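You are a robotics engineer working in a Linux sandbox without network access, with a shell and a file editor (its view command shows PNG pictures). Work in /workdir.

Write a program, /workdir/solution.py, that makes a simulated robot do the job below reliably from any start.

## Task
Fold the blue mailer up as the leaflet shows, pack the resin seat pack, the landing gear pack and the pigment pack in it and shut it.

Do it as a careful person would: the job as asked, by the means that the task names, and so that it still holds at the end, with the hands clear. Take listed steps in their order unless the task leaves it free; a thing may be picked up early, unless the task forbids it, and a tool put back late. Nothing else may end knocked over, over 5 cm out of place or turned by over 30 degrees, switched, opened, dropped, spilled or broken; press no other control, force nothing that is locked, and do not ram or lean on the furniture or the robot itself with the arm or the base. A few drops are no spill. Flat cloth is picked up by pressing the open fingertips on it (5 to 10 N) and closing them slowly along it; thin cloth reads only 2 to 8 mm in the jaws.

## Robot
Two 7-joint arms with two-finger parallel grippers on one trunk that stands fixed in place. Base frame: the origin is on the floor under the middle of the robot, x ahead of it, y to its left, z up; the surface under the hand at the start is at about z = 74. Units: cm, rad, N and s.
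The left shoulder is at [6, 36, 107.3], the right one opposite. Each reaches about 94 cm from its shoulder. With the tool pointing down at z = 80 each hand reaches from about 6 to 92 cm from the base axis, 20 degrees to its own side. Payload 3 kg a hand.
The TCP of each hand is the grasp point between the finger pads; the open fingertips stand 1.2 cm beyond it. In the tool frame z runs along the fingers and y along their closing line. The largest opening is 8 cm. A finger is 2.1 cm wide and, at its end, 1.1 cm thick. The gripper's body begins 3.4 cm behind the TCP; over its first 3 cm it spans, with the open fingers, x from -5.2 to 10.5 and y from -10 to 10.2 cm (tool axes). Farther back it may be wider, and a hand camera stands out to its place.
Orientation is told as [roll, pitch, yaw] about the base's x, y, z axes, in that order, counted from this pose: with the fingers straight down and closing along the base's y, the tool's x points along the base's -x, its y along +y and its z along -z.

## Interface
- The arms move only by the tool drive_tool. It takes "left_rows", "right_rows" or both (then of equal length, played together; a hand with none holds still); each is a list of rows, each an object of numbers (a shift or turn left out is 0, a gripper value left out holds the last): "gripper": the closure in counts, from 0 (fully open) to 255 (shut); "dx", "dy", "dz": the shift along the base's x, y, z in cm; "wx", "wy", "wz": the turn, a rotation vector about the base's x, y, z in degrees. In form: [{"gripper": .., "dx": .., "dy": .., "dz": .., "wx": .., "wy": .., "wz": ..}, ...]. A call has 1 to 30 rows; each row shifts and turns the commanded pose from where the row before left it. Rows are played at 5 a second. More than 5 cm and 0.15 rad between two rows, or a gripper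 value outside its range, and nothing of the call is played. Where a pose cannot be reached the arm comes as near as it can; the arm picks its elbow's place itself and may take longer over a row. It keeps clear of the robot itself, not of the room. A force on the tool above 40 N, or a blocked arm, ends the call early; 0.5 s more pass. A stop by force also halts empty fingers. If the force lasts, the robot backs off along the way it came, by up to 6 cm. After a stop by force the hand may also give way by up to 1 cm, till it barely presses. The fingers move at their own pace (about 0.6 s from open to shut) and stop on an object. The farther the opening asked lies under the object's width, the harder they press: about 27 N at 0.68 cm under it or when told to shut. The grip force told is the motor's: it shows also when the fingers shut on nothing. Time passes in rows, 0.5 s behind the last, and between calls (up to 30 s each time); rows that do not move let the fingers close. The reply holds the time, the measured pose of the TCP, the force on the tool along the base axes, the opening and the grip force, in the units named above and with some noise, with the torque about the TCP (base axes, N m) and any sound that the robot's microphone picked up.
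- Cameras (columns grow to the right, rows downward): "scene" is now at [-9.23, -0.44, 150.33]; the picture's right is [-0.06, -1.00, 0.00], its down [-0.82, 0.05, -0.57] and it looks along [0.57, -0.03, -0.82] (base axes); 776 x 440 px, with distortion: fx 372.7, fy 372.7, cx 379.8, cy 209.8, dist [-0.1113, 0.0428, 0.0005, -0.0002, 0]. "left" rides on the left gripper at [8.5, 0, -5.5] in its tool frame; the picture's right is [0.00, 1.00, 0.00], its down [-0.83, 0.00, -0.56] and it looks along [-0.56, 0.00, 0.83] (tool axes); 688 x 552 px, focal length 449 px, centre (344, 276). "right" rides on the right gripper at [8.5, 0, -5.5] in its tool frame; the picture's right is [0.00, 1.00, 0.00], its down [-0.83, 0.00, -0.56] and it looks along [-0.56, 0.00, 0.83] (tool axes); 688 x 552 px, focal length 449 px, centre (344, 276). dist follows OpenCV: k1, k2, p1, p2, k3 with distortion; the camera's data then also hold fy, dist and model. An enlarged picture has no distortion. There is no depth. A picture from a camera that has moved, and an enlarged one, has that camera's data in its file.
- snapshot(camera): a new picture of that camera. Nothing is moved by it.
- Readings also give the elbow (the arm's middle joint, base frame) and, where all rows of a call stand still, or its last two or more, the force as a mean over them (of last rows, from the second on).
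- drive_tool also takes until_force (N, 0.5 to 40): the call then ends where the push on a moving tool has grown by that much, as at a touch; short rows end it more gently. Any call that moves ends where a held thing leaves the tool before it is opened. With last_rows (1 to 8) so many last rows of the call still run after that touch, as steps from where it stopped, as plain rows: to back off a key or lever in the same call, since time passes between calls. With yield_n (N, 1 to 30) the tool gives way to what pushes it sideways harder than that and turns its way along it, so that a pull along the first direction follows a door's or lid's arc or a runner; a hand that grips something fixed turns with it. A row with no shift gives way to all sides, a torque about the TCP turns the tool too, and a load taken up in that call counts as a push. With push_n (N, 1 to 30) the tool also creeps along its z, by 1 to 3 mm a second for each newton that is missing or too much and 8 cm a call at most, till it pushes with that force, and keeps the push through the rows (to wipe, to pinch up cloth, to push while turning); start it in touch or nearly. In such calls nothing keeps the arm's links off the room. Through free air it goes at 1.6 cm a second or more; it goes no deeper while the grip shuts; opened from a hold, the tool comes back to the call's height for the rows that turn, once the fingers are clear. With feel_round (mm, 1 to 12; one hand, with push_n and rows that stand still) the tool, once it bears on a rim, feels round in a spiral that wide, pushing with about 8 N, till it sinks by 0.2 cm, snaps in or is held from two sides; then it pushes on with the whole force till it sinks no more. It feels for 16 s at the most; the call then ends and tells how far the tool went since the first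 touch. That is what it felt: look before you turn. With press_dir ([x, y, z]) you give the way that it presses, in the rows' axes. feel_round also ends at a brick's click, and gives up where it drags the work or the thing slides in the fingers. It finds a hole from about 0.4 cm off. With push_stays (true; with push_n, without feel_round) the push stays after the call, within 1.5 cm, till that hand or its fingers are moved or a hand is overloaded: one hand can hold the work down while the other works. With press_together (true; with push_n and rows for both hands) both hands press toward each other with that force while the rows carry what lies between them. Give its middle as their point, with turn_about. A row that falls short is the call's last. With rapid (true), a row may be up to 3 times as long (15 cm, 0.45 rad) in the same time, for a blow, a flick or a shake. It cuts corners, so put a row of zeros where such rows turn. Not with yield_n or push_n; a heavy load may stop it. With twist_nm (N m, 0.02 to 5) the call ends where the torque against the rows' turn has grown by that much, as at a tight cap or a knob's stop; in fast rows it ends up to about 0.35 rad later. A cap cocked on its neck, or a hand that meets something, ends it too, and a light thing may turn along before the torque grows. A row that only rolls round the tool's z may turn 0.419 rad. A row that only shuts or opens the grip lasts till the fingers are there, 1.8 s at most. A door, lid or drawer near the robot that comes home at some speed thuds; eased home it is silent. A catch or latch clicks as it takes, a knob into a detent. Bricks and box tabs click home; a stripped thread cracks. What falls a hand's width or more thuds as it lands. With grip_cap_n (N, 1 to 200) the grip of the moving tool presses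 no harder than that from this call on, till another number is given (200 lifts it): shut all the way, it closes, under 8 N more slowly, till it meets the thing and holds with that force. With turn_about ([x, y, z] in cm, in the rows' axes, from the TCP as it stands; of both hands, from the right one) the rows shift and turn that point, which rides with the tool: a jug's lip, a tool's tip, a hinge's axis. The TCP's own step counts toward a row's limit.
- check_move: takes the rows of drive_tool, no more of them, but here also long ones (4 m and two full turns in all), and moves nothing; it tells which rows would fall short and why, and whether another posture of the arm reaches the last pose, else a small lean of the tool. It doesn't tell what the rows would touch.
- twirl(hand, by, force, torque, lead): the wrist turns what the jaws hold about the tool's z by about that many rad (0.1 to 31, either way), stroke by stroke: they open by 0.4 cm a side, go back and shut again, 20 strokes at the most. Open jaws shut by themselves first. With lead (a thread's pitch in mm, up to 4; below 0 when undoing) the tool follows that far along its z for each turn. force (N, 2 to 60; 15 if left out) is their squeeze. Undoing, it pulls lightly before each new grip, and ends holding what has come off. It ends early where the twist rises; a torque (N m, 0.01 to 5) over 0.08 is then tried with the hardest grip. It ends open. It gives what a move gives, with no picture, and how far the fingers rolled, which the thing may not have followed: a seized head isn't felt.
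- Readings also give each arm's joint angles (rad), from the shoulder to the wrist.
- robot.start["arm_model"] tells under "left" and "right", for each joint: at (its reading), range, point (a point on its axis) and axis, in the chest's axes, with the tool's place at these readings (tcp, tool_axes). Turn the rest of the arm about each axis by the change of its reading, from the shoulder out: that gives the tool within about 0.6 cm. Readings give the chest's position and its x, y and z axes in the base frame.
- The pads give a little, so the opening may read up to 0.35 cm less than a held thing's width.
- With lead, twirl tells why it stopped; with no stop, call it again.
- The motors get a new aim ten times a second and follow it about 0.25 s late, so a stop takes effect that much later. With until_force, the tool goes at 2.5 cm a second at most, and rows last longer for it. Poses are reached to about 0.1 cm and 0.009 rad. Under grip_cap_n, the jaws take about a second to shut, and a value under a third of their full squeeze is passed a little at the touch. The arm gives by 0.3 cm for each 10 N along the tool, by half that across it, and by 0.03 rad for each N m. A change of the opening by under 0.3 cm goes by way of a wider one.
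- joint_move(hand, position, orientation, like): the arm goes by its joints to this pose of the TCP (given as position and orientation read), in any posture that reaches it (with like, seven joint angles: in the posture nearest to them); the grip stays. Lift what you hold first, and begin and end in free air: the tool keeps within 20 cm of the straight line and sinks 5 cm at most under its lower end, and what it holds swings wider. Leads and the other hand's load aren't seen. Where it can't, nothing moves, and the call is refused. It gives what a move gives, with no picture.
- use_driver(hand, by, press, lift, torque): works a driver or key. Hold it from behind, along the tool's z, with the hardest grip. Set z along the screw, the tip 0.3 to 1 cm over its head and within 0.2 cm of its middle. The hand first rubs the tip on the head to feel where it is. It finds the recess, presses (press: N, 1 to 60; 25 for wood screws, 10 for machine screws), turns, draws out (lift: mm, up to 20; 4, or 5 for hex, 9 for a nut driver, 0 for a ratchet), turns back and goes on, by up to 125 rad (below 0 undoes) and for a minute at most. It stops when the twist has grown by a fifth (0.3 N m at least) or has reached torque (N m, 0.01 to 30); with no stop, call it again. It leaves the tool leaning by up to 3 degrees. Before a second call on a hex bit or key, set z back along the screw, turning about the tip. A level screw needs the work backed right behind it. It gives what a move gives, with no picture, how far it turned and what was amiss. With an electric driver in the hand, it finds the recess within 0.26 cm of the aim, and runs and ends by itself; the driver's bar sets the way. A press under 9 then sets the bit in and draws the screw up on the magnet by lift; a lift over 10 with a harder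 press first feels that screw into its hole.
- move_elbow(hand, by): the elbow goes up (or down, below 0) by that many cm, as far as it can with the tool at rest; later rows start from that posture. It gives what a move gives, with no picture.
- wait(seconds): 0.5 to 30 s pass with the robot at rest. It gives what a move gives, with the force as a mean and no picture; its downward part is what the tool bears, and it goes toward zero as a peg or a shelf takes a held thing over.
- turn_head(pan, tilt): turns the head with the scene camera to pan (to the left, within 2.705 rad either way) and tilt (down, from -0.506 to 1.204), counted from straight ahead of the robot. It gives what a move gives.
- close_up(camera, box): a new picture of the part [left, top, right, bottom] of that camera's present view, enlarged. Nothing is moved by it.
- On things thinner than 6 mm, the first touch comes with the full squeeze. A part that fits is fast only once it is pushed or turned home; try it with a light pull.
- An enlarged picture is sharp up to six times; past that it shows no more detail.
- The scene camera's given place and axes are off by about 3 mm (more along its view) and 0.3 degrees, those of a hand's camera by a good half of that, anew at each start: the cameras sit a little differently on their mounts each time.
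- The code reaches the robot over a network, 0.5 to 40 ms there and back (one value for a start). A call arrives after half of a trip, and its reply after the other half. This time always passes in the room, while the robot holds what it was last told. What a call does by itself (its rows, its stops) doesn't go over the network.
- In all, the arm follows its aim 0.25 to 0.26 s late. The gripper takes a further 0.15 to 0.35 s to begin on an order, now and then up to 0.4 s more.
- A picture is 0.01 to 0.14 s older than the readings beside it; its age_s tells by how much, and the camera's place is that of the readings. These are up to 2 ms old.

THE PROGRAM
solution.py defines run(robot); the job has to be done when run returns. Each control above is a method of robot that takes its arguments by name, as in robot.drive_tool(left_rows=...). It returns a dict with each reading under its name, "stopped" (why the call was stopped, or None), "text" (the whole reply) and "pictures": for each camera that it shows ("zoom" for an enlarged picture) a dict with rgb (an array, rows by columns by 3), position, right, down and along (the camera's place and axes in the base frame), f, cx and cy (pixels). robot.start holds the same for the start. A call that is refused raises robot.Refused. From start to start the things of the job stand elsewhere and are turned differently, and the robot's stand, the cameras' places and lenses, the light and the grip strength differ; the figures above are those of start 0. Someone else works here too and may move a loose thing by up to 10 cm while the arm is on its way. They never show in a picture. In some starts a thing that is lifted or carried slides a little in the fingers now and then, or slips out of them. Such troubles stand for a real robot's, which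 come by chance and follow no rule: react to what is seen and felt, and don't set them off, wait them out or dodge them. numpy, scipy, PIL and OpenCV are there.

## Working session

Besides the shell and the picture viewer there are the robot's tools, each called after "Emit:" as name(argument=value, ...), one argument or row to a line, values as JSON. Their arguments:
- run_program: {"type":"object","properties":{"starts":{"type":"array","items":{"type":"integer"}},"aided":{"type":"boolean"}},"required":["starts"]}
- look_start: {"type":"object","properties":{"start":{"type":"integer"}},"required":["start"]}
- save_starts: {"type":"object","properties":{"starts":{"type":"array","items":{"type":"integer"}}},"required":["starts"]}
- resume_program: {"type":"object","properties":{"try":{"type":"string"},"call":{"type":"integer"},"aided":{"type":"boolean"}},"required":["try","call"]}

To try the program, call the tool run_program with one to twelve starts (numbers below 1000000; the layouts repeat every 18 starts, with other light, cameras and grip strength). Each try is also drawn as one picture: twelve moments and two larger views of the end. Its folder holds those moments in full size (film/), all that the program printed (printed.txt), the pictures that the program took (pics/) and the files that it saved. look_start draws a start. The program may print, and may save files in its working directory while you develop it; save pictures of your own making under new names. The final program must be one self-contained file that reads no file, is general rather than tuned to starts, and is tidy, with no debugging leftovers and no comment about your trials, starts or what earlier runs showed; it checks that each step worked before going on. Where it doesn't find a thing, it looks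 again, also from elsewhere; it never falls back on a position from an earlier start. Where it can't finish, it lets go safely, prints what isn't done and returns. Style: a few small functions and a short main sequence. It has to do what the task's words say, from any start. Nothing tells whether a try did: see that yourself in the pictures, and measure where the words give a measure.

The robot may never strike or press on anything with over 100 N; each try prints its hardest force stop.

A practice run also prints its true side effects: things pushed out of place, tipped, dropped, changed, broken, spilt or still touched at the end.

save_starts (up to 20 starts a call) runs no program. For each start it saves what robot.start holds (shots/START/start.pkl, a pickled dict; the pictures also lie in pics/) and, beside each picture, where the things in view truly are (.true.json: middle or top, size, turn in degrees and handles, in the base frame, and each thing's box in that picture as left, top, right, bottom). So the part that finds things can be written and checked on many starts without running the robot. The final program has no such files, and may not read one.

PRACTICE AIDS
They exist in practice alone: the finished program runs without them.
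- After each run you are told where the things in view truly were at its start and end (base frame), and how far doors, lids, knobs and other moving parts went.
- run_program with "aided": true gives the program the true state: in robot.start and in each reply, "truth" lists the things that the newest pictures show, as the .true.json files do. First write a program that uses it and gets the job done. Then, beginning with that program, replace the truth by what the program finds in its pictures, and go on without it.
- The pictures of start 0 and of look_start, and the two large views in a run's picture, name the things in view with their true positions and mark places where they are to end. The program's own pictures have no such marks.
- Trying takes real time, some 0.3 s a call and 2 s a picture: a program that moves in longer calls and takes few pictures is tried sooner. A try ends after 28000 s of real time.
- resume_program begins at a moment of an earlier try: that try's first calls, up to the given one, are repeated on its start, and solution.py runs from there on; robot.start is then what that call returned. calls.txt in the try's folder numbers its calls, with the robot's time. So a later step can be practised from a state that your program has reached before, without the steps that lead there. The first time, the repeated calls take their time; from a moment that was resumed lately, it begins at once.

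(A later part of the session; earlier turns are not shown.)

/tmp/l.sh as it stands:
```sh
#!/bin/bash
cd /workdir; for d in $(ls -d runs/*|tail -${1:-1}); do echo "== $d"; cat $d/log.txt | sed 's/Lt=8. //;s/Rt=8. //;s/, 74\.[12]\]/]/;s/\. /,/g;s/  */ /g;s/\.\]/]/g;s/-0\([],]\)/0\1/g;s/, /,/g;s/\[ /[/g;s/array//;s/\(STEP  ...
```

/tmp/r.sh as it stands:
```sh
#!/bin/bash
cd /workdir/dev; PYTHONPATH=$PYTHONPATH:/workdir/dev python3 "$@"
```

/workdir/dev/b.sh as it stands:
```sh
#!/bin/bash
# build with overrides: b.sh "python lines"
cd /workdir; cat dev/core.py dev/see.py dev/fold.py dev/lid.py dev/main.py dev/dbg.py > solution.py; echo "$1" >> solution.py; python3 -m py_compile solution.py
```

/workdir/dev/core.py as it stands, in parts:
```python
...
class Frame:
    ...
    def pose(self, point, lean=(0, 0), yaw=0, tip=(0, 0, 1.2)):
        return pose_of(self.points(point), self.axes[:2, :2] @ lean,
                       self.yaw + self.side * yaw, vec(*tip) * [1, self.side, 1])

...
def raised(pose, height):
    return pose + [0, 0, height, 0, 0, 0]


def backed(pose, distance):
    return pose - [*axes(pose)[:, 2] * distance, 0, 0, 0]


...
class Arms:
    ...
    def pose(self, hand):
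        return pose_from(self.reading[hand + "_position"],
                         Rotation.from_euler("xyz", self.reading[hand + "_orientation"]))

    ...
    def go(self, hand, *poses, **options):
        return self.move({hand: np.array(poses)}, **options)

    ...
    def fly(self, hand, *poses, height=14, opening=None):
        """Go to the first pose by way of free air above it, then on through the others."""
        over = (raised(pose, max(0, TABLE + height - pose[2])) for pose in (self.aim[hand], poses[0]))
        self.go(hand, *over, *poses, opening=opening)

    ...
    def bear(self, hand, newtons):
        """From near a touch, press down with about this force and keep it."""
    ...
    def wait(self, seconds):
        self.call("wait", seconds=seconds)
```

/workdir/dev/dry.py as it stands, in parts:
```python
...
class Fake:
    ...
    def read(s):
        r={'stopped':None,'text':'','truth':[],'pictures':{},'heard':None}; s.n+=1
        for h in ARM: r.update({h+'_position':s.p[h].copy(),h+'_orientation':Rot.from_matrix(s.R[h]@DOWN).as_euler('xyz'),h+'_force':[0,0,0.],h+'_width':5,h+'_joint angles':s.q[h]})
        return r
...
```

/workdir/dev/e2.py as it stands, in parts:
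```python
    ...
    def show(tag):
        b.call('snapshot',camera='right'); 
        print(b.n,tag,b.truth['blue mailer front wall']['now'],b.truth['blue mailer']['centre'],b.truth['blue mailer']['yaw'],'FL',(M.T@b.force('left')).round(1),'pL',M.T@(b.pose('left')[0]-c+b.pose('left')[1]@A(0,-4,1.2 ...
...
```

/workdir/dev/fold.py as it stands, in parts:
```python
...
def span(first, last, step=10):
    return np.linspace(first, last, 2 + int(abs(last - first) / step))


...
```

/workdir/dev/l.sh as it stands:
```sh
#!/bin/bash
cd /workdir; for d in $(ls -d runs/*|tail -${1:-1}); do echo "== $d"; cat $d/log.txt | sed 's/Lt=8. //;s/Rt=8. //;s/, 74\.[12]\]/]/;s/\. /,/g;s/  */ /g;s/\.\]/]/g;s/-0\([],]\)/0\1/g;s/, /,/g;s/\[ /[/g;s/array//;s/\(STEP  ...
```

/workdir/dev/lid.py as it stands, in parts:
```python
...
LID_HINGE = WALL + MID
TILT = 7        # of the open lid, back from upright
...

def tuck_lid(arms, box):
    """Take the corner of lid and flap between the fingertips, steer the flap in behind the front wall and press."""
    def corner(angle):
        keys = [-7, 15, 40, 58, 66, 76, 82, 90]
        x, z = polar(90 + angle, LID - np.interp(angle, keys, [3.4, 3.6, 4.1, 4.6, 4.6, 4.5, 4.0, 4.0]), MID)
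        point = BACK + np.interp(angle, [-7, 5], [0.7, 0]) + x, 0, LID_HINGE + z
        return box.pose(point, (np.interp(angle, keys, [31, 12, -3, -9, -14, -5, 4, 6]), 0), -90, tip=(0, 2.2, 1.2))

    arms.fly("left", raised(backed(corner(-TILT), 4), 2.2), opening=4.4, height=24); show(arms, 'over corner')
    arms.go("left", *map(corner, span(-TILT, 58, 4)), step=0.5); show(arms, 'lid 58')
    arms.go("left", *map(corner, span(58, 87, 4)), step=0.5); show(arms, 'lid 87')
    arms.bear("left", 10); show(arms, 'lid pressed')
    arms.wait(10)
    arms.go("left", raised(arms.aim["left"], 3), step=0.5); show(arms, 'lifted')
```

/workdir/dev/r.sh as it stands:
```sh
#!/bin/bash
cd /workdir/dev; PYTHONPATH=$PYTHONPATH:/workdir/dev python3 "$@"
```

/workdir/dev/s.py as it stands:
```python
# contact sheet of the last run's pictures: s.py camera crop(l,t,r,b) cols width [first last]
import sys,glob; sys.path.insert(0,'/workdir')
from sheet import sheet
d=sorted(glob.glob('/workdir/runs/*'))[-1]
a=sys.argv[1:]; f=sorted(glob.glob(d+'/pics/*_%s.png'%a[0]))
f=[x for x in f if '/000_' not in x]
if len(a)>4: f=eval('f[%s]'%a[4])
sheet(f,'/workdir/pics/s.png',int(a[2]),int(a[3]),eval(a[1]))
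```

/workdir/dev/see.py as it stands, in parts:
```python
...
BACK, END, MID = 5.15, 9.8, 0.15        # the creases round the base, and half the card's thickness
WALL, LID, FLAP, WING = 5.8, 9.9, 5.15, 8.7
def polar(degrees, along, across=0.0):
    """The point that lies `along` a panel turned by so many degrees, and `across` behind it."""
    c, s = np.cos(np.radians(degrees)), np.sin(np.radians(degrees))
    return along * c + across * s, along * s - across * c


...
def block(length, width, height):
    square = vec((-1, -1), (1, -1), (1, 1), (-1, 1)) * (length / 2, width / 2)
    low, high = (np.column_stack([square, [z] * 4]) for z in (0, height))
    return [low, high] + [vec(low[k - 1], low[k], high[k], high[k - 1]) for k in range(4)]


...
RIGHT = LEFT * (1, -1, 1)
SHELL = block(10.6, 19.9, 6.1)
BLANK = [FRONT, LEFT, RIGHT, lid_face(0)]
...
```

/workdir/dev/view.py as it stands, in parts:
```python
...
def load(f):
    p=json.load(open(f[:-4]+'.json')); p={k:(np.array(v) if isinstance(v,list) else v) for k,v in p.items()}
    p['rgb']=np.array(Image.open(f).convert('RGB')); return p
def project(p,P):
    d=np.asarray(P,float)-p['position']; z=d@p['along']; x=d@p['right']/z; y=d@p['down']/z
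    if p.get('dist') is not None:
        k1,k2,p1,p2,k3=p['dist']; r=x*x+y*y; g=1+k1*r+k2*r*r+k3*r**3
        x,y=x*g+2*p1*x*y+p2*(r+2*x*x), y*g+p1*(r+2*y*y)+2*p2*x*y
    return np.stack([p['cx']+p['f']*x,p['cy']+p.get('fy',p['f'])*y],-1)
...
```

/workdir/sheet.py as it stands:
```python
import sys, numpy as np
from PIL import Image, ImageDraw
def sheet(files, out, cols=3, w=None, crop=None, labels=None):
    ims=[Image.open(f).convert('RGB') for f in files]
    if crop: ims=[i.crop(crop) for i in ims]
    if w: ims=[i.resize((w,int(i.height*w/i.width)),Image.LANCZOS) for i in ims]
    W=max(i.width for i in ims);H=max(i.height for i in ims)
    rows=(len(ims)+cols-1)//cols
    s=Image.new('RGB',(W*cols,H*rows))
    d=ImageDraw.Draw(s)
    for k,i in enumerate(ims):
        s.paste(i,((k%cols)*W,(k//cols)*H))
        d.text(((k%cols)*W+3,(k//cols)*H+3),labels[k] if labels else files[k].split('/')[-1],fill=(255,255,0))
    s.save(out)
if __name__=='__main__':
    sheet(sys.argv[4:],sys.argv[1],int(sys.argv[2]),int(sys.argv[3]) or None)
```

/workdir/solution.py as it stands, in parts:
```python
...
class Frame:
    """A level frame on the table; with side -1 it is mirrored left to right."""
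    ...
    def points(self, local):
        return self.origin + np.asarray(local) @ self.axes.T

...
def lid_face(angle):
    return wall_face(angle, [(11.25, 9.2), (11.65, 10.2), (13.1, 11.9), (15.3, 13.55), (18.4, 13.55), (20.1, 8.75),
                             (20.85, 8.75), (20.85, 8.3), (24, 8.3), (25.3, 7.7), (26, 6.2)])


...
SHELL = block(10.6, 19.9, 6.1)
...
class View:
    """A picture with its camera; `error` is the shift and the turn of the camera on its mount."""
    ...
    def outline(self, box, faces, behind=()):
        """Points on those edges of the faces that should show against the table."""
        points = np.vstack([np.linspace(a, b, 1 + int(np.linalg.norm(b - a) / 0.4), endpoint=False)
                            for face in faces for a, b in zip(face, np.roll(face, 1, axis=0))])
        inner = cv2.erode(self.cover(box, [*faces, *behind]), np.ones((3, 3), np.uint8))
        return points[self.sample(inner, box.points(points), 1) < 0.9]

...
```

Emit:
run_program(
  starts=[3,8],
  aided=true,
)

```text
start 3: the program ran to its end; ended at 120 s after 75 calls; force stops 0; side effects: none; picture: runs/084_start3/film.png
truly, at the start (base frame, cm): blue mailer middle [40.3, 23.2, 74.1], turned -101.0 degrees; resin seat pack middle [43.9, -17.6, 75.2], turned 12.0 degrees; blue mailer inside top [40.7, 23.2, 74.3], turned -101.0 degrees; landing gear pack middle [45.8, -24.6, 75.2], turned 15.0 degrees; pigment pack middle [47.6, -31.6, 75.2], turned 18.0 degrees; blue mailer back wall middle [48.2, 21.7, 74.1], turned to -0.0 degrees (shut 90.0, open 0.0); blue mailer lid middle [55.9, 20.3, 74.1], turned to -0.0 degrees (shut 90.0, open 0.0); blue mailer left back ear middle [50.2, 33.3, 74.1], turned to 0.0 degrees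 (shut 90.0, open 0.0); blue mailer left outer wall middle [42.6, 35.8, 74.1], turned to -0.0 degrees (shut 90.0, open 0.0); blue mailer right back ear middle [45.9, 10.2, 74.1], turned to 0.0 degrees (shut 90.0, open 0.0); blue mailer front wall middle [32.4, 24.7, 74.1], turned to 0.0 degrees (shut 90.0, open 0.0); blue mailer left lid wing middle [58.0, 30.9, 74.1], turned to 0.0 degrees (shut 90.0, open 0.0); blue mailer right outer wall middle [37.9, 10.7, 74.1], turned to -0.0 degrees (shut 90.0, open 0.0); blue mailer left wall top middle [43.2, 39.0, 74.1], turned to -0.0 degrees (shut 90.0, open 0.0); spares tray middle [45.8, -24.6, 74.4], turned 15.0 degrees; blue mailer right lid wing middle [54.0, 9.7, 74.1], turned to 0.0 degrees (shut 90.0, open 0.0)
truly, at the end (base frame, cm): blue mailer middle [35.6, 21.3, 74.2], turned -91.0 degrees; resin seat pack middle [43.9, -17.6, 75.2], turned 12.0 degrees; blue mailer inside top [36.0, 21.3, 74.3], turned -91.0 degrees; landing gear pack middle [45.8, -24.6, 75.2], turned 15.0 degrees; pigment pack middle [47.6, -31.6, 75.2], turned 18.0 degrees; blue mailer front wall middle [27.5, 21.4, 74.1], turned to -1.3 degrees (shut 90.0, open 0.0); blue mailer right front ear middle [27.5, 9.7, 74.1], turned to 1.0 degrees (shut 90.0, open 0.0); blue mailer right outer wall middle [35.3, 8.6, 74.2], turned to 0.1 degrees (shut 90.0, open 0.0); blue mailer right wall top middle [35.3, 5.3, 74.2], turned to 0.0 degrees (shut 90.0, open 0.0); blue mailer left front ear middle [27.9, 33.2, 74.1], turned to 0.1 degrees (shut 90.0, open 0.0); blue mailer back wall middle [42.8, 21.2, 76.2], turned to 45.7 degrees (shut 90.0, open 0.0); blue mailer right inner wall middle [35.2, 2.2, 74.2], turned to -0.0 degrees (shut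 90.0, open 0.0); blue mailer right back ear middle [42.4, 9.5, 76.1], turned to 0.0 degrees (shut 90.0, open 0.0); blue mailer left outer wall middle [35.8, 34.1, 74.2], turned to -0.1 degrees (shut 90.0, open 0.0); blue mailer left wall top middle [35.8, 37.3, 74.2], turned to 0.3 degrees (shut 90.0, open 0.0); blue mailer left back ear middle [42.8, 32.9, 76.1], turned to 0.0 degrees (shut 90.0, open 0.0)
truly, parts that move: blue mailer back wall turns from 90 (shut) to 0 (open) degrees: -0 at the start, -0.2 to 88.4 on the way, 45.7 at the end; blue mailer lid turns from 90 (shut) to 0 (open) degrees: -0 at the start, -0 to 9 on the way, 0.9 at the end; blue mailer left back ear turns from 90 (shut) to 0 (open) degrees: 0 at the start, 0 to 0 on the way, 0 at the end; blue mailer left outer wall turns from 90 (shut) to 0 (open) degrees: -0 at the start, -0.1 to -0 on the way, -0.1 at the end; blue mailer right back ear turns from 90 (shut) to 0 (open) degrees: 0 at the start, 0 to 0 on the way, 0 at the end; blue mailer front wall turns from 90 (shut) to 0 (open) degrees: 0 at the start, -7.9 to 0 on the way, -1.3 at the end; blue mailer left lid wing turns from 90 (shut) to 0 (open) degrees: 0 at the start, -2.8 to 0 on the way, -1.4 at the end; blue mailer right outer wall turns from 90 (shut) to 0 (open) degrees: -0 at the start, -0 to 0.1 on the way, 0.1 at the end
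Trouble: the right hand fell short of its pose [ 0.   0.   3.1 -0.  -0.2  0.1]

start 8: the program ran to its end; ended at 801 s after 468 calls; force stops 0; side effects: none; picture: runs/084_start8/film.png
truly, at the start (base frame, cm): blue mailer middle [61.4, 19.6, 74.1], turned -102.0 degrees; resin seat pack middle [60.3, -16.3, 75.2], turned 57.0 degrees; blue mailer inside top [61.8, 19.5, 74.3], turned -102.0 degrees; landing gear pack middle [66.6, -19.9, 75.2], turned 60.0 degrees; pigment pack middle [72.8, -23.6, 75.2], turned 63.0 degrees; blue mailer front wall middle [53.5, 21.3, 74.1], turned to 0.0 degrees (shut 90.0, open 0.0); blue mailer right front ear middle [51.2, 9.8, 74.1], turned to -0.0 degrees (shut 90.0, open 0.0); blue mailer right outer wall middle [58.7, 7.2, 74.1], turned to -0.0 degrees (shut 90.0, open 0.0); blue mailer left front ear middle [56.1, 32.8, 74.1], turned to -0.0 degrees (shut 90.0, open 0.0); blue mailer back wall middle [69.3, 17.9, 74.1], turned to -0.0 degrees (shut 90.0, open 0.0); blue mailer right wall top middle [58.0, 4.0, 74.1], turned to -0.0 degrees (shut 90.0, open 0.0); blue mailer left outer wall middle [64.1, 32.1, 74.1], turned to -0.0 degrees (shut 90.0, open 0.0); blue mailer right back ear middle [66.6, 6.5, 74.1], turned to 0.0 degrees (shut 90.0, open 0.0); blue mailer right inner wall middle [57.3, 0.9, 74.1], turned to -0.0 degrees (shut 90.0, open 0.0); blue mailer left wall top middle [64.8, 35.2, 74.1], turned to -0.0 degrees (shut 90.0, open 0.0); blue mailer left back ear middle [71.6, 29.4, 74.1], turned to 0.0 degrees (shut 90.0, open 0.0)
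truly, at the end (base frame, cm): blue mailer middle [57.9, 30.2, 74.1], turned -96.0 degrees; resin seat pack middle [59.0, 35.2, 75.1], turned -6.0 degrees; blue mailer inside top [58.3, 30.2, 74.3], turned -96.0 degrees; landing gear pack middle [58.0, 25.5, 75.1], turned -6.0 degrees; pigment pack middle [57.8, 30.4, 75.1], turned -5.0 degrees; blue mailer left wall top middle [58.9, 39.7, 80.0], turned to 83.1 degrees (shut 90.0, open 0.0); blue mailer left outer wall middle [58.9, 40.1, 77.1], turned to 89.6 degrees (shut 90.0, open 0.0); blue mailer left lid wing middle [58.3, 38.8, 80.0], turned to 93.7 degrees (shut 90.0, open 0.0); blue mailer left inner wall middle [58.8, 39.3, 77.2], turned to 96.2 degrees (shut 90.0, open 0.0); blue mailer lid middle [58.3, 30.2, 81.9], turned to 65.5 degrees (shut 90.0, open 0.0); blue mailer tuck flap middle [53.4, 30.7, 81.3], turned to 105.2 degrees (shut 90.0, open 0.0); blue mailer back wall middle [63.0, 29.7, 77.1], turned to 91.3 degrees (shut 90.0, open 0.0); blue mailer front wall middle [52.8, 30.8, 77.0], turned to 90.0 degrees (shut 90.0, open 0.0); blue mailer right lid wing middle [56.6, 21.8, 80.0], turned to 95.2 degrees (shut 90.0, open 0.0); blue mailer right wall top middle [56.9, 20.8, 80.0], turned to 85.3 degrees (shut 90.0, open 0.0); blue mailer right outer wall middle [56.9, 20.4, 77.1], turned to 89.5 degrees (shut 90.0, open 0.0)
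truly, parts that move: blue mailer front wall turns from 90 (shut) to 0 (open) degrees: 0 at the start, -8.8 to 146 on the way, 90 at the end; blue mailer right front ear turns from 90 (shut) to 0 (open) degrees: -0 at the start, -26.8 to 172 on the way, 89.4 at the end; blue mailer right outer wall turns from 90 (shut) to 0 (open) degrees: -0 at the start, -0.5 to 90.6 on the way, 89.5 at the end; blue mailer left front ear turns from 90 (shut) to 0 (open) degrees: -0 at the start, -26.8 to 172 on the way, 89.5 at the end; blue mailer back wall turns from 90 (shut) to 0 (open) degrees: -0 at the start, -0.2 to 148.1 on the way, 91.3 at the end; blue mailer right wall top turns from 90 (shut) to 0 (open) degrees: -0 at the start, -0.5 to 87.5 on the way, 85.3 at the end; blue mailer left outer wall turns from 90 (shut) to 0 (open) degrees: -0 at the start, -0 to 90.3 on the way, 89.6 at the end; blue mailer right back ear turns from 90 (shut) to 0 (open) degrees: 0 at the start, -27.8 to 162.1 on the way, 89.5 at the end
Trouble: the lid did not stay shut
```

```bash
cd /workdir; /tmp/l.sh 2 | grep -v "^[0-9]* \[" | awk '/== runs.*start8/{f=1} !f{print} f&&/find|STEP|TROUB|HEARD|packed|shut|lid|flap|wing|slid|edge|cal/{print}' | sed 's/Li=9. //;s/Ri=9. //;s/F=90 //' | cut -c1-140
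```

```text
== runs/084_start3
0 STEP find the mailer 
6 find 22 [40.84 23.06 -10.74] 0.98 ('err',([0.54,-0.14,0.26]))
13 find 0 [40.83 23.06 -10.73] 0.99 ('err',([0.53,-0.14,0.27]))
13 cal [0.19 0.06 0.11 -0.06 0.03 0.17 0.5 0.05 -0.15 -0.27 0.1 0.05] ('err',([0.08,0.09,0.17])) ['0.99','0.98','0.99']
13 edge 29.5
13 STEP raise the lid 
14 find 0 [40.37 23.29 -10.84] 0.99 ('err',([0.07,0.09,0.16]))
19 tips down | | [40.3,23.2] -101.0 0 FL [1,1,2] FR [-1,1,3] w 0.00 0.01
23 slid | | [39.0,21.4] -91.0 0 FL [2,1,3] FR [-1,1,4] w 0.00 0.01
29 find 0 [39.03 21.41 -0.85] 0.98 ('err',([0.13,0.01,0.15]))
34 tips down | | [38.9,21.4] -91.0 0 w 0.00 0.01
38 slid | | [35.5,21.4] -90.0 0 w 0.00 0.01
44 find 0 [35.61 21.44 0.12] 0.99 ('err',([0.11,0.04,0.12]))
54 held | F=-2 | [35.6,21.5] -90.0 0 FR [-3,-8,24] w 0.00 6.56
56 rocked | F=-8 | [35.4,21.5,75.2] -90.0 9 FR [0,0,7] w 0.00 6.57
58 under | F=-7 Lw=-3 | [35.4,21.4,75.2] -90.0 9 FR [-2,-1,6] w 0.00 6.59
60 down | B=10 F=-2 lid=7 | [35.5,21.4] -91.0 0 FL [0,2,-2] FR [-4,-6,22] w 0.00 6.57
63 lid up | B=88 F=-2 flap=2 lid=9 | [35.6,21.4] -91.0 0 FR [-2,-3,21] w 0.00 6.56
65 lid rest | B=46 F=-2 | [35.6,21.4] -91.0 0 FR [0,-3,20] w 0.00 6.56
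72 find 0 [35.63 21.4 -1,] 0.98 ('err',([0.03,0.1 ,0,]))
72 lid angle 46
72 STEP fold the front wall 
73 find 0 [35.63 21.39 -1,] 0.98 ('err',([0.03,0.09,0,]))
74 TROUBLE the right hand fell short of its pose [0,0,3.1 0,-0.2 0.1]
75 trouble | B=46 | [35.6,21.3] -91.0 0 w 0.00 7.99
0 STEP find the mailer 
6 find 22 [61.59 19.98 -11.96] 0.99 ('err',([0.19,0.38,0.04]))
13 find 0 [61.59 19.98 -11.95] 0.99 ('err',([0.19,0.38,0.05]))
13 cal [-0.11 -0.05 -0.05 -0.09 -0.14 0.07 0.24 0.01 -0.1 -0.11 0.22 0.37] ('err',([0.03,0.16,-0.44])) ['0.98','0.98','0.98']
13 edge 49.5
13 STEP raise the lid 
14 find 0 [61.42 19.76 -12.43] 0.99 ('err',([0.02,0.16,-0.43]))
23 slid | | [59.0,20.5] -91.0 0 w 0.00 0.00
29 find 0 [59.08 20.63 -1.06] 0.99 ('err',([0.08,0.13,-0.06]))
38 slid | | [55.4,20.4] -90.0 0 w 0.00 0.00
44 find 0 [55.49 20.58 -0.01] 0.98 ('err',([0.09,0.18,-0.01]))
61 down | B=10 F=-2 lid=8 | [55.6,20.4] -91.0 0 FR [-2,-3,22] w 0.00 6.56
64 lid up | B=89 F=-2 lid=9 | [55.6,20.4] -91.0 0 FR [-1,-2,22] w 0.00 6.55
66 lid rest | B=46 F=-2 | [55.6,20.4] -91.0 0 FR [-1,-3,22] w 0.00 6.55
73 find 0 [55.54 20.48 -1.06] 0.97 ('err',([0.04,0.18,-0.06]))
73 lid angle 46
73 STEP fold the front wall 
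74 find 0 [55.55 20.47 -0.98] 0.96 ('err',([0.05,0.17,0.02]))
91 STEP fold the back wall 
96 find 0 [56.29 20.8 0.42] 0.98 ('err',([0.09,0.1 ,-0.58]))
105 find 0 [57.67 29.99 13.78] 0.97 ('err',([0.07,0.19,-0.22]))
120 back132 | B=128 F=84 lid=7 | [57.7,29.9] -76.0 0 FL [0,0,2] FR [-6,-4,29] w 0.00 6.39
122 slid | B=132 F=84 | [57.7,29.9] -76.0 0 FL [1,0,2] FR [-7,-4,27] w 0.00 6.39
147 STEP form the left side 
152 find 0 [57.77 30.07 13.74] 0.99 ('err',([0.07,0.17,-0.26]))
171 lid pushed | B=90 F=86 flap=9 lid=7 | [57.8,30.0,74.3] -75.0 1 FL [4,2,-1] FR [-6,-4,14] w 0.00 0.25
173 lid stands | B=88 F=86 Lfe=102 | [58.1,29.9] -76.0 0 FR [-2,1,13] w 0.00 0.29
193 HEARD click
202 shut | F=89 | [58.1,30.0] -76.0 0 FR [1,4,11] w 3.06 0.25
204 STEP form the right side 
209 find 0 [58.55 30.02 13.04] 0.96 ('err',([0.45,0.12,-0.96]))
218 find 0 [57.91 31.17 3.38] 0.95 ('err',([0.41,-0.03,-0.62]))
230 be170 | B=82 Rbe=162 lid=-10 | [58.2,31.2] -85.0 0 FL [1,-1,13] FR [-4,1,2] w 0.26 0.99
268 HEARD click
276 shut | | [58.1,31.1] -87.0 0 FL [-2,2,13] w 0.25 3.04
281 STEP pack the resin seat pack 
286 find 0 [58.59 31.34 3.51] 0.88 ('err',([0.49,0.24,0.51]))
295 find 0 [57.94 19.23 14.18] 0.77 ('err',([0.54,0.23,0.18]))
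313 packed? [0.83 5.09 0,]
313 STEP pack the landing gear pack 
316 find 0 [57.86 19.47 14.25] 0.71 ('err',([0.46,0.27,0.25]))
334 packed? [0.84 -4.84 0,]
334 STEP pack the pigment pack 
337 find 0 [57.85 19.46 14.27] 0.73 ('err',([0.45,0.26,0.27]))
355 packed? [0.3 -0.05 0,]
355 STEP fold the flap 
358 find 0 [57.87 19.47 14.25] 0.76 ('err',([0.47,0.27,0.25]))
366 over flap | B=83 | [58.1,19.3] -76.0 0 FL [0,0,4] FR [-1,2,14] w 4.98 0.25
369 flap bent | B=83 flap=31 | [58.1,19.3] -76.0 0 FL [0,0,9] FR [-1,0,13] w 0.22 0.25
371 opened | B=83 flap=19 lid=4 | [58.1,19.3] -76.0 0 FL [0,0,6] FR [0,1,14] w 8.02 0.25
373 palm leant | B=83 flap=114 lid=-2 | [58.1,19.3] -76.0 0 FL [-1,0,2] FR [0,2,14] w 8.02 0.25
376 flap free | B=83 flap=66 | [58.1,19.3] -76.0 0 FR [-1,-2,14] w 8.02 0.25
378 STEP fold the left wing 
383 find 0 [58.61 19.53 14.36] 0.75 ('err',([0.51,0.23,0.36]))
389 carried | B=83 flap=66 | [57.5,29.8] -97.0 0 w 3.96 3.96
392 find 0 [57.95 30,-6.63] 0.89 ('err',([0.45,0.2 ,0.37]))
400 behind wing | B=83 | [57.9,29.8] -96.0 0 FL [0,-2,0] FR [-1,1,14] w 0.00 0.27
403 wing 90 | B=87 Lw=86 flap=66 lid=2 | [58.0,29.8] -97.0 0 FL [2,2,-1] FR [-2,0,15] w 0.00 0.27
406 wing 135 | B=83 Lw=137 flap=66 lid=-2 | [58.1,29.7] -97.0 0 FR [-2,1,16] w 4.24 0.27
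411 wing free | B=84 Lw=94 | [58.0,29.8] -97.0 0 FR [0,1,15] w 5.05 0.27
413 STEP fold the right wing 
418 find 0 [58.41 30.11 -6.4 ] 0.92 ('err',([0.51,0.31,-0.4 ]))
426 behind wing | B=84 Lw=94 | [58.1,30.1] -96.0 0 FL [-3,-1,13] w 0.87 0.00
430 wing 90 | Lw=95 Rw=88 flap=65 lid=2 | [58.1,30.1] -96.0 1 FL [-1,0,11] FR [2,-3,1] w 0.87 0.00
435 wing 135 | Lw=94 Rw=140 flap=65 lid=-3 | [58.2,30.2] -96.0 0 FL [0,0,11] w 0.87 4.24
440 wing free | B=83 Lw=94 Rw=95 | [58.2,30.2] -96.0 0 FL [1,2,10] w 0.87 5.07
443 STEP shut the lid 
448 find 0 [58.66 30.36 -6.08] 0.91 ('err',([0.46,0.26,-0.08]))
450 over corner | B=83 Lw=94 Rw=95 flap=65 | [58.2,30.1] -96.0 0 w 4.38 5.07
453 lid 58 | B=91 Lw=94 Rw=95 flap=124 lid=48 | [58.1,30.2] -96.0 0 FL [0,0,6] w 4.48 5.07
455 lid 87 | B=91 Lw=94 Rw=95 flap=107 lid=71 | [58.1,30.2] -96.0 0 FL [-4,0,22] w 4.79 5.07
460 lid pressed | B=91 Lw=94 Rw=95 flap=106 lid=70 | [58.1,30.2] -96.0 0 FL [3,-1,11] w 4.79 5.07
465 lifted | B=91 Lw=94 Rw=95 flap=105 lid=66 | [57.9,30.2] -96.0 0 w 4.43 5.07
467 shut? [-1.38 0.09 -2.74]
467 TROUBLE the lid did not stay shut
468 trouble | B=91 Lw=94 Rw=95 flap=105 lid=66 | [57.9,30.2] -96.0 0 w 8.01 5.07
```

```bash
cd /workdir; ls runs/084_start8/pics | grep zoom | tr '\n' ' '; tail -5 runs/084_start3/calls.txt | cut -c1-200; cat > /tmp/a.py <<'E'
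import os,glob,json; os.chdir('/tmp')
from view import load
G={}; exec(open('/workdir/solution.py').read(),G); globals().update({k:v for k,v in G.items() if not k.startswith('__')}); G['log']=lambda *a:None
from PIL import Image
fs=sorted(glob.glob('/workdir/runs/084_start8/pics/*zoom.png'))
err=[0.24,0.01,-0.1,-0.11,0.22,0.37]
out=[]
for f,tr in ((fs[-1],(58.2,30.1,-6)),(fs[-7],(57.4,19.2,14))):
    p=load(f); v=View(p,err); b=Frame(*tr); im=p['rgb'].copy(); c=v.project(b.origin+(0,0,6)).astype(int); K=4
    x0,y0=max(0,c[0]-90),max(0,c[1]-80); crop=cv2.resize(im[y0:y0+150,x0:x0+180],None,fx=K,fy=K,interpolation=cv2.INTER_CUBIC); crop=cv2.convertScaleAbs(crop,alpha=1.4)
    m=cv2.resize(v.blue[y0:y0+150,x0:x0+180].astype(np.uint8),None,fx=K,fy=K,interpolation=cv2.INTER_NEAREST)
    cv2.drawContours(crop,cv2.findContours(m,cv2.RETR_LIST,cv2.CHAIN_APPROX_NONE)[0],-1,(0,255,0),1)
    for q in (v.project(b.points(v.outline(b,SHELL,[lid_face(84)])))-(x0,y0)+.5)*K: cv2.circle(crop,tuple(q.astype(int)),2,(255,0,0),-1)
    out.append(crop); print(im.shape,p['f'])
Image.fromarray(np.hstack(out)).save('/workdir/pics/s.png')
E
/tmp/r.sh /tmp/a.py
```

```text
007_zoom.json 007_zoom.png 016_zoom.json 016_zoom.png 017_zoom.json 017_zoom.png 034_zoom.json 034_zoom.png 051_zoom.json 051_zoom.png 085_zoom.json 085_zoom.png 086_zoom.json 086_zoom.png 113_zoom.json 113_zoom.png 123_zoom.json 123_zoom.png 173_zoom.json 173_zoom.png 231_zoom.json 231_zoom.png 241_zoom.json 241_zoom.png 310_zoom.json 310_zoom.png 319_zoom.json 319_zoom.png 320_zoom.json 320_zoom.png 340_zoom.json 340_zoom.png 341_zoom.json 341_zoom.png 361_zoom.json 361_zoom.png 362_zoom.json 362_zoom.png 382_zoom.json 382_zoom.png 407_zoom.json 407_zoom.png 416_zoom.json 416_zoom.png 442_zoom.json 442_zoom.png 472_zoom.json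 472_zoom.png 71 114.5 s joint_move
72 114.5 s close_up
73 114.7 s close_up
74 119.6 s drive_tool
75 119.6 s snapshot
(443, 776, 3) 663.4
(443, 776, 3) 663.4
```

View /workdir/pics/s.png

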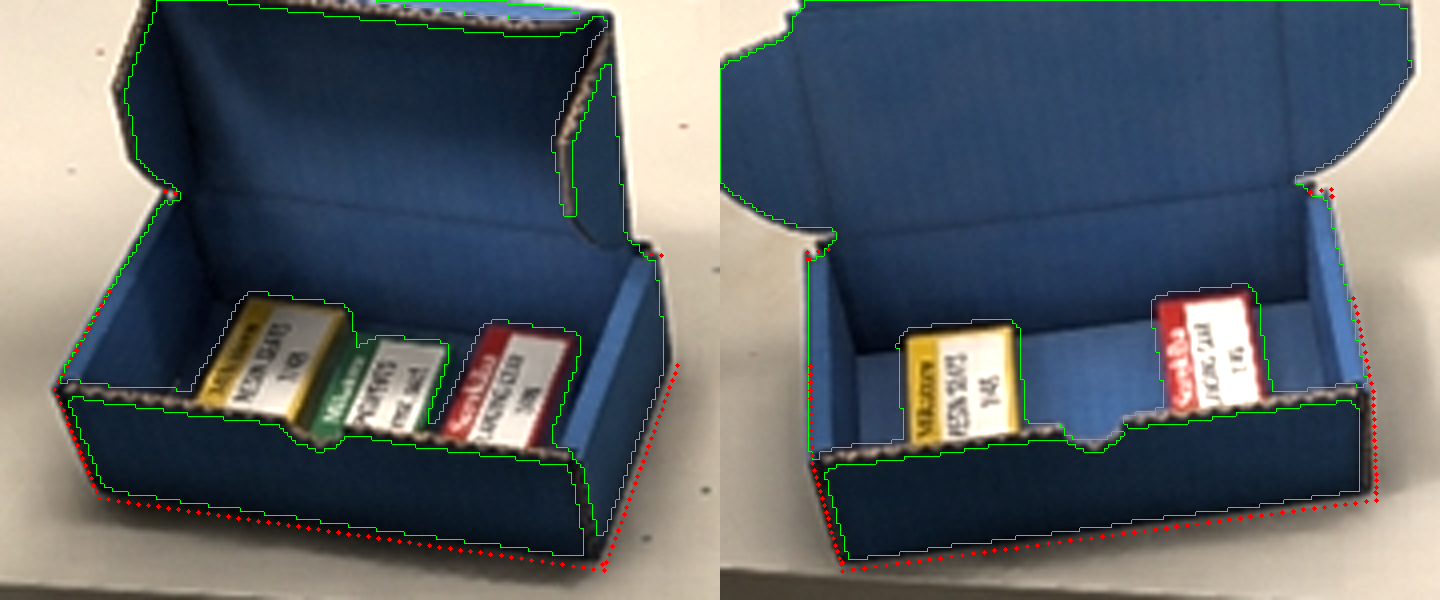

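```bash
cd /workdir; sed -i 's/d=sorted(glob.glob(.\/workdir\/runs\/\*.))\[-1\]/import os; d=sorted(glob.glob("\/workdir\/runs\/"+os.environ.get("R","")+"*"))[-1]/' dev/s.py; ls runs/084_start8/pics | grep png | tail -22 | tr '\n' ' '; python3 dev/s.py scene "(190,110,350,260)" 3 480 "-7:-1"; sed -n '449,461p' runs/084_start8/calls.txt
```

```text
424_scene.png 426_scene.png 427_right.png 430_scene.png 435_scene.png 442_zoom.png 450_scene.png 452_scene.png 453_right.png 454_left.png 457_scene.png 458_right.png 459_left.png 464_scene.png 472_zoom.png 474_scene.png 477_scene.png 479_scene.png 484_scene.png 489_scene.png 491_left.png 492_scene.png 449 766.1 s drive_tool
450 766.1 s snapshot
451 772.7 s drive_tool
452 775.0 s drive_tool
453 775.0 s snapshot
454 778.9 s drive_tool
455 778.9 s snapshot
456 780.0 s drive_tool
457 781.4 s drive_tool
458 782.5 s drive_tool
459 783.6 s drive_tool
460 783.6 s snapshot
461 794.2 s wait
```

View /workdir/pics/s.png

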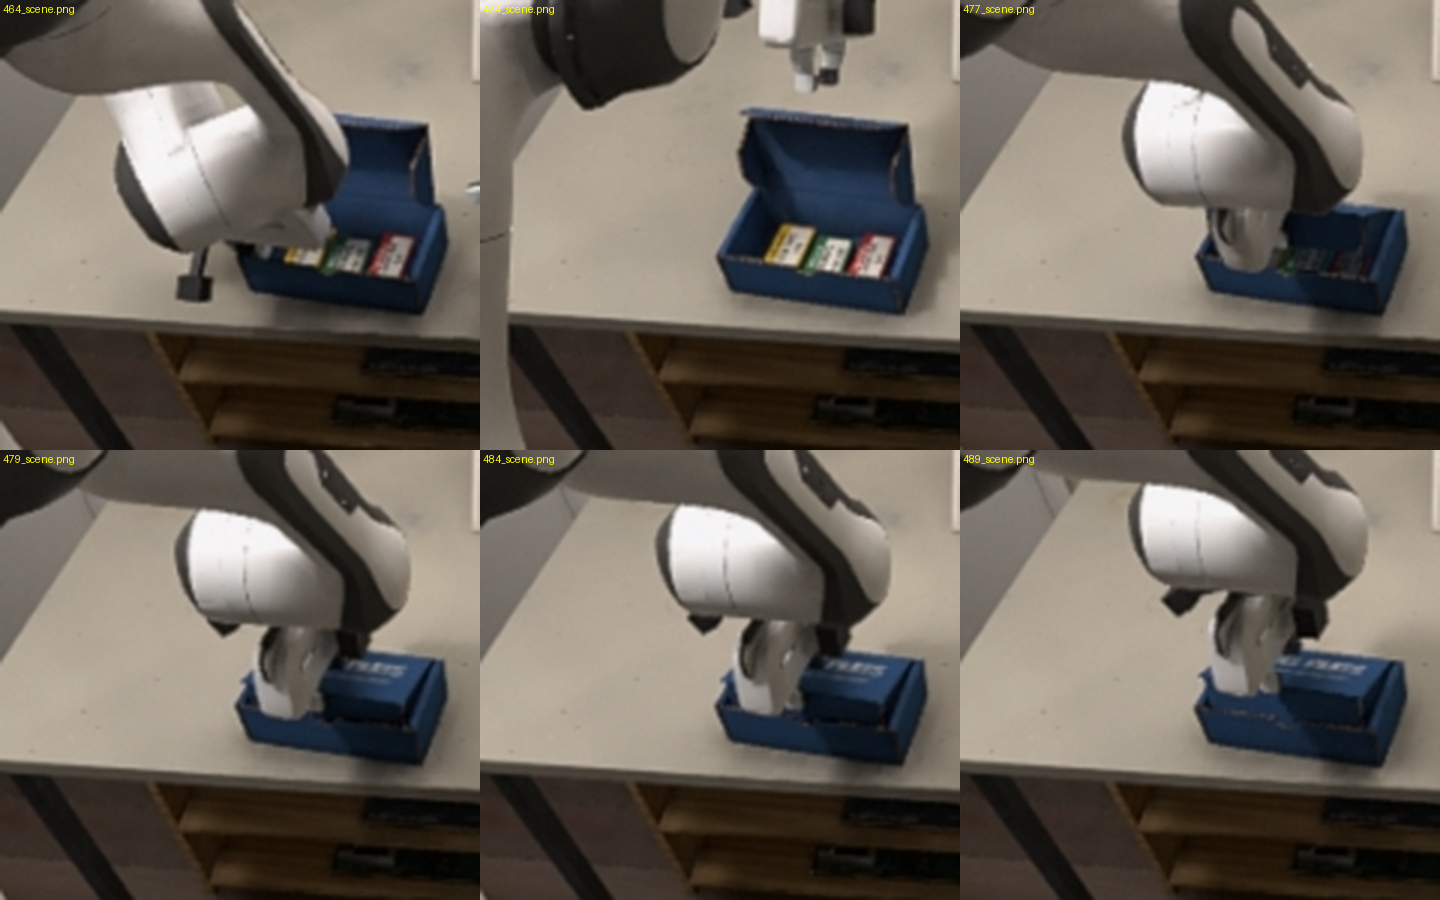

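```bash
cd /workdir; python3 - <<'E'
l=open('/workdir/dev/lid.py').read()
a=l.index('def tuck_lid')
l=l[:a]+'''def tuck_lid(arms, box):
    """Take the corner of lid and flap between the fingertips, steer the flap in behind the front wall and press."""
    def corner(angle, opening=4.4):
        keys = [-7, 15, 40, 58, 66, 76, 82, 90]
        x, z = polar(90 + angle, LID - np.interp(angle, keys, [3.4, 3.6, 4.1, 4.6, 4.6, 4.2, 3.6, 3.6]), MID)
        point = BACK + np.interp(angle, [-7, 5], [0.7, 0]) + x, 0, LID_HINGE + z
        lean = np.interp(angle, keys, [31, 12, -3, -9, -14, -5, 4, 6])
        return box.pose(point, (lean, 0), -90, tip=(0, opening / 2, 1.2))

    arms.fly("left", raised(backed(corner(-TILT), 4), 2.2), opening=4.4, height=24); show(arms, 'over corner')
    arms.go("left", *map(corner, span(-TILT, 72, 4)), step=0.5); show(arms, 'lid 72')
    arms.go("left", corner(72, 6), step=0.3, opening=(4.4, 6), touch=True)
    arms.go("left", *(corner(angle, 6) for angle in span(72, 87, 4)), step=0.5); show(arms, 'lid 87')
    arms.bear("left", 10); show(arms, 'lid pressed')
    arms.wait(10)
    arms.go("left", raised(arms.aim["left"], 3), step=0.5); show(arms, 'lifted')
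'''
open('/workdir/dev/lid.py','w').write(l)
s=open('/workdir/dev/see.py').read()
s=s.replace("SHELL = block(10.6, 19.9, 6.1)","SHELL = [face + (0, 0, 0.5) for face in block(10.6, 19.9, 5.6)]     # its foot is lost in shadow")
open('/workdir/dev/see.py','w').write(s)
E
dev/b.sh "
def run(robot):
    arms = Arms(robot); box = Frame(35.63,21.39,-1)
    def under(angle):
        reach, depth = np.interp(angle, [55, 60, 150], [5.8, 5.0, 4.4]), np.interp(angle, [0, 25, 55, 60], [2.4, 1.4, 0.7, 0])
        x, z = polar(angle, reach, MID)
        lean = np.interp(angle, [90, 130, 160], [-35, -30, -25]), np.interp(angle, [0, 50, 130], [0, -10, -24])
        return box.pose((-BACK - x, np.interp(angle, [30, 95, 135], [-4, -6, -7.8]), MID + z), lean, 90, tip=(0, 4, 1.2 - depth))
    low = raised(under(0), -1); log(low)
    try: arms.fly('right', low - [2.5, 0, 0, 0, 0, 0], opening=8, height=9)
    except Failed as e: log(e)
    log(arms.reading['text'][-1500:])
    arms.go('right', raised(arms.aim['right'], 4))
    for dx in (-6,-4,-2.5,-1,0,1,2,3,4,6):
        t = low + [dx,0,0,0,0,0]; a = arms.aim['right']
        rows = Arms.rows(np.linspace(a, t, 12), [None]*12)
        log(dx, robot.check_move(right_rows=rows)['text'][:330])
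    arms.call('snapshot', camera='scene')
"
```

```text
(no output)
```

Emit:
resume_program(
  try="084_start3",
  call=73,
  aided=true,
)

```text
start 3: the program ran to its end; ended at 121 s after 13 calls; force stops 0; side effects: none; picture: runs/085_start3/film.png
truly, at the start (base frame, cm): blue mailer middle [40.3, 23.2, 74.1], turned -101.0 degrees; resin seat pack middle [43.9, -17.6, 75.2], turned 12.0 degrees; blue mailer inside top [40.7, 23.2, 74.3], turned -101.0 degrees; landing gear pack middle [45.8, -24.6, 75.2], turned 15.0 degrees; pigment pack middle [47.6, -31.6, 75.2], turned 18.0 degrees; blue mailer back wall middle [48.2, 21.7, 74.1], turned to -0.0 degrees (shut 90.0, open 0.0); blue mailer lid middle [55.9, 20.3, 74.1], turned to -0.0 degrees (shut 90.0, open 0.0); blue mailer left back ear middle [50.2, 33.3, 74.1], turned to 0.0 degrees (shut 90.0, open 0.0); blue mailer left outer wall middle [42.6, 35.8, 74.1], turned to -0.0 degrees (shut 90.0, open 0.0); blue mailer right back ear middle [45.9, 10.2, 74.1], turned to 0.0 degrees (shut 90.0, open 0.0); blue mailer front wall middle [32.4, 24.7, 74.1], turned to 0.0 degrees (shut 90.0, open 0.0); blue mailer left lid wing middle [58.0, 30.9, 74.1], turned to 0.0 degrees (shut 90.0, open 0.0); blue mailer right outer wall middle [37.9, 10.7, 74.1], turned to -0.0 degrees (shut 90.0, open 0.0); blue mailer left wall top middle [43.2, 39.0, 74.1], turned to -0.0 degrees (shut 90.0, open 0.0); spares tray middle [45.8, -24.6, 74.4], turned 15.0 degrees; blue mailer right lid wing middle [54.0, 9.7, 74.1], turned to 0.0 degrees (shut 90.0, open 0.0)
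truly, at the end (base frame, cm): blue mailer middle [35.6, 21.3, 74.2], turned -91.0 degrees; resin seat pack middle [43.9, -17.6, 75.2], turned 12.0 degrees; blue mailer inside top [36.0, 21.3, 74.3], turned -91.0 degrees; landing gear pack middle [45.8, -24.6, 75.2], turned 15.0 degrees; pigment pack middle [47.6, -31.6, 75.2], turned 18.0 degrees; blue mailer front wall middle [27.5, 21.5, 74.1], turned to -1.3 degrees (shut 90.0, open 0.0); blue mailer right front ear middle [27.4, 9.7, 74.1], turned to 0.9 degrees (shut 90.0, open 0.0); blue mailer right outer wall middle [35.3, 8.6, 74.2], turned to 0.1 degrees (shut 90.0, open 0.0); blue mailer right wall top middle [35.2, 5.3, 74.2], turned to 0.0 degrees (shut 90.0, open 0.0); blue mailer left front ear middle [27.9, 33.2, 74.1], turned to 0.1 degrees (shut 90.0, open 0.0); blue mailer back wall middle [42.7, 21.2, 76.2], turned to 45.8 degrees (shut 90.0, open 0.0); blue mailer right back ear middle [42.4, 9.4, 76.1], turned to 0.0 degrees (shut 90.0, open 0.0); blue mailer right inner wall middle [35.2, 2.2, 74.2], turned to -0.0 degrees (shut 90.0, open 0.0); blue mailer left outer wall middle [35.8, 34.1, 74.2], turned to -0.0 degrees (shut 90.0, open 0.0); blue mailer lid middle [48.2, 21.1, 81.9], turned to 0.9 degrees (shut 90.0, open 0.0); blue mailer right lid wing middle [48.0, 10.2, 82.0], turned to 0.0 degrees (shut 90.0, open 0.0)
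truly, parts that move: blue mailer back wall turns from 90 (shut) to 0 (open) degrees: -0 at the start, -0.2 to 88.5 on the way, 45.8 at the end; blue mailer lid turns from 90 (shut) to 0 (open) degrees: -0 at the start, -0 to 9 on the way, 0.9 at the end; blue mailer left back ear turns from 90 (shut) to 0 (open) degrees: 0 at the start, 0 to 0 on the way, 0 at the end; blue mailer left outer wall turns from 90 (shut) to 0 (open) degrees: -0 at the start, -0 to -0 on the way, -0 at the end; blue mailer right back ear turns from 90 (shut) to 0 (open) degrees: 0 at the start, 0 to 0 on the way, 0 at the end; blue mailer front wall turns from 90 (shut) to 0 (open) degrees: 0 at the start, -8 to 0 on the way, -1.3 at the end; blue mailer left lid wing turns from 90 (shut) to 0 (open) degrees: 0 at the start, -2 to 0 on the way, -1.4 at the end; blue mailer right outer wall turns from 90 (shut) to 0 (open) degrees: -0 at the start, -0 to 0.1 on the way, 0.1 at the end
```

```bash
cd /workdir; cat runs/085*/log.txt; python3 dev/s.py scene "(0,0,776,440)" 1 1100 "-1:"
```

```text
0 [ 28.58  17.51  74.31 -34.99   0.61  89.  ]
1 the right hand fell short of its pose [-0.1 -0.1  3.1 -0.2 -0.2  0. ]
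1 time: 119.7
left_position: [50.0, 54.02, 103.98]
left_orientation: [-0.002, -0.003, -0.003]
left_force: [0.1, 0.4, -0.7]
left_ft_torque: [-0.03, 0.0, 0.0]
left_width: 0.01
left_gripper_force: 22.7
left_joint angles: [0.007, -0.194, -0.386, 2.358, -0.084, 0.962, -0.328]
left_elbow: [7.31, 39.12, 139.68]
right_position: [25.99, 17.38, 77.4]
right_orientation: [-0.614, -0.003, 1.555]
right_force: [-0.2, 0.6, 0.0]
right_ft_torque: [-0.01, -0.02, -0.02]
right_width: 8.0
right_gripper_force: 0.0
right_joint angles: [0.698, 0.735, 0.653, 2.063, -1.503, 0.977, 0.871]
right_elbow: [22.62, -15.28, 126.33]
right hand out of reach, approached as far as the arm can: row 19 (row 19: the arm would meet the robot's body; short by 1.7 cm and 0.0 rad)
right joints allow a turn about the tool's z of: [0.0, 0.0]
chest position: [-0.0, -0.01, 107.29]
chest axes: [[1.0, 0.0, 0.0], [0.0, 1.0, 0.0], [0.0, 0.0, 1.0]]
head pan, tilt: [0.08, 0.871]
2 -6 right hand would fall short: row 7, 8, 9, 10, 11 (row 7: the arm would meet the robot's body; short by 0.6 cm and 0.0 rad; no clear posture reaches the last pose from here; it does with the tool turned by [0.017, 0.524, 0.0] rad about the base axes)
2 -4 right hand would fall short: row 7, 8, 9, 10, 11 (row 7: the arm would meet the robot's body; short by 0.5 cm and 0.0 rad; no clear posture reaches the last pose from here; it does with the tool turned by [0.017, 0.524, 0.0] rad about the base axes)
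2 -2.5 right hand would fall short: row 7, 8, 9, 10, 11 (row 7: the arm would meet the robot's body; short by 0.5 cm and 0.0 rad; no clear posture reaches the last pose from here; it does with the tool turned by [0.017, 0.524, 0.0] rad about the base axes)
2 -1 right hand would fall short: row 9, 10, 11 (row 9: the arm would meet the robot's body; short by 0.7 cm and 0.0 rad; no clear posture reaches the last pose from here; it does with the tool turned by [-0.157, 0.192, -0.105] rad about the base axes)
2 0 right hand would fall short: row 10, 11 (row 10: the arm would meet the robot's body; short by 0.7 cm and 0.0 rad; no clear posture reaches the last pose from here; it does with the tool turned by [-0.157, 0.192, -0.105] rad about the base axes)
2 1 every row is in reach
2 2 every row is in reach
2 3 every row is in reach
2 4 every row is in reach
2 6 every row is in reach
```

View /workdir/pics/s.png

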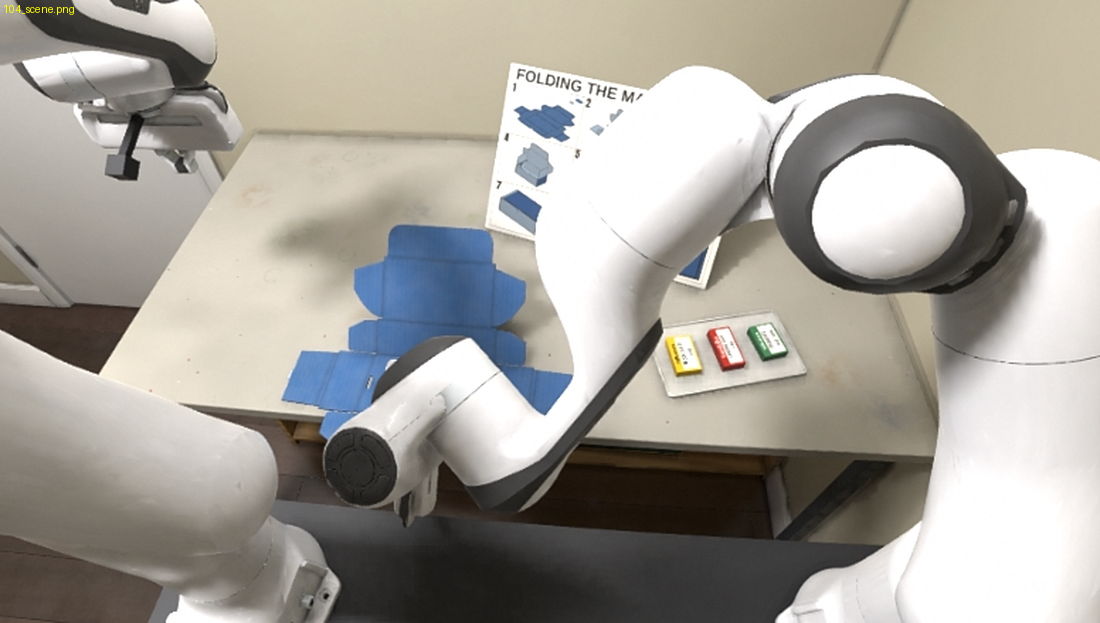

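```bash
cd /workdir; dev/b.sh "
def run(robot):
    arms = Arms(robot); box = Frame(35.63,21.39,0)
    arms.fly('right', box.pose((-9,-4,9),(-28,0),90), opening=8)
    for lean, depth, low in ((35,2.4,1),(35,1.8,.7),(30,2,.7),(27,2,.7),(24,2,.7)):
        o = []
        for dx in (-4,-3,-2.5,-2,-1.5,-1,-.5,0,.5,1):
            t = box.pose((-10.95+dx,-4,MID-low),(-lean,0),90,tip=(0,4,1.2-depth)); a = arms.aim['right']
            P = np.vstack([np.linspace(a, backed(t, depth+low+1), 6), np.linspace(backed(t, depth+low+1), t, 6)[1:]])
            if 'every row' in robot.check_move(right_rows=Arms.rows(P, [None]*12))['text']: o.append(dx)
        log(lean, depth, low, o)
    o = []
    for dx in (-6,-5,-4,-3,-2,-1,0):
        b = Frame(35.63+dx,21.39,0); t = b.pitched(raised(b.pose((-6.1,-3,.3),yaw=90),.65),-14,-6,0)
        if 'every row' in robot.check_move(right_rows=Arms.rows(np.linspace(arms.aim['right'], t, 9), [None]*12))['text']: o.append(dx)
    log('rock', o)
"
```

```text
(no output)
```

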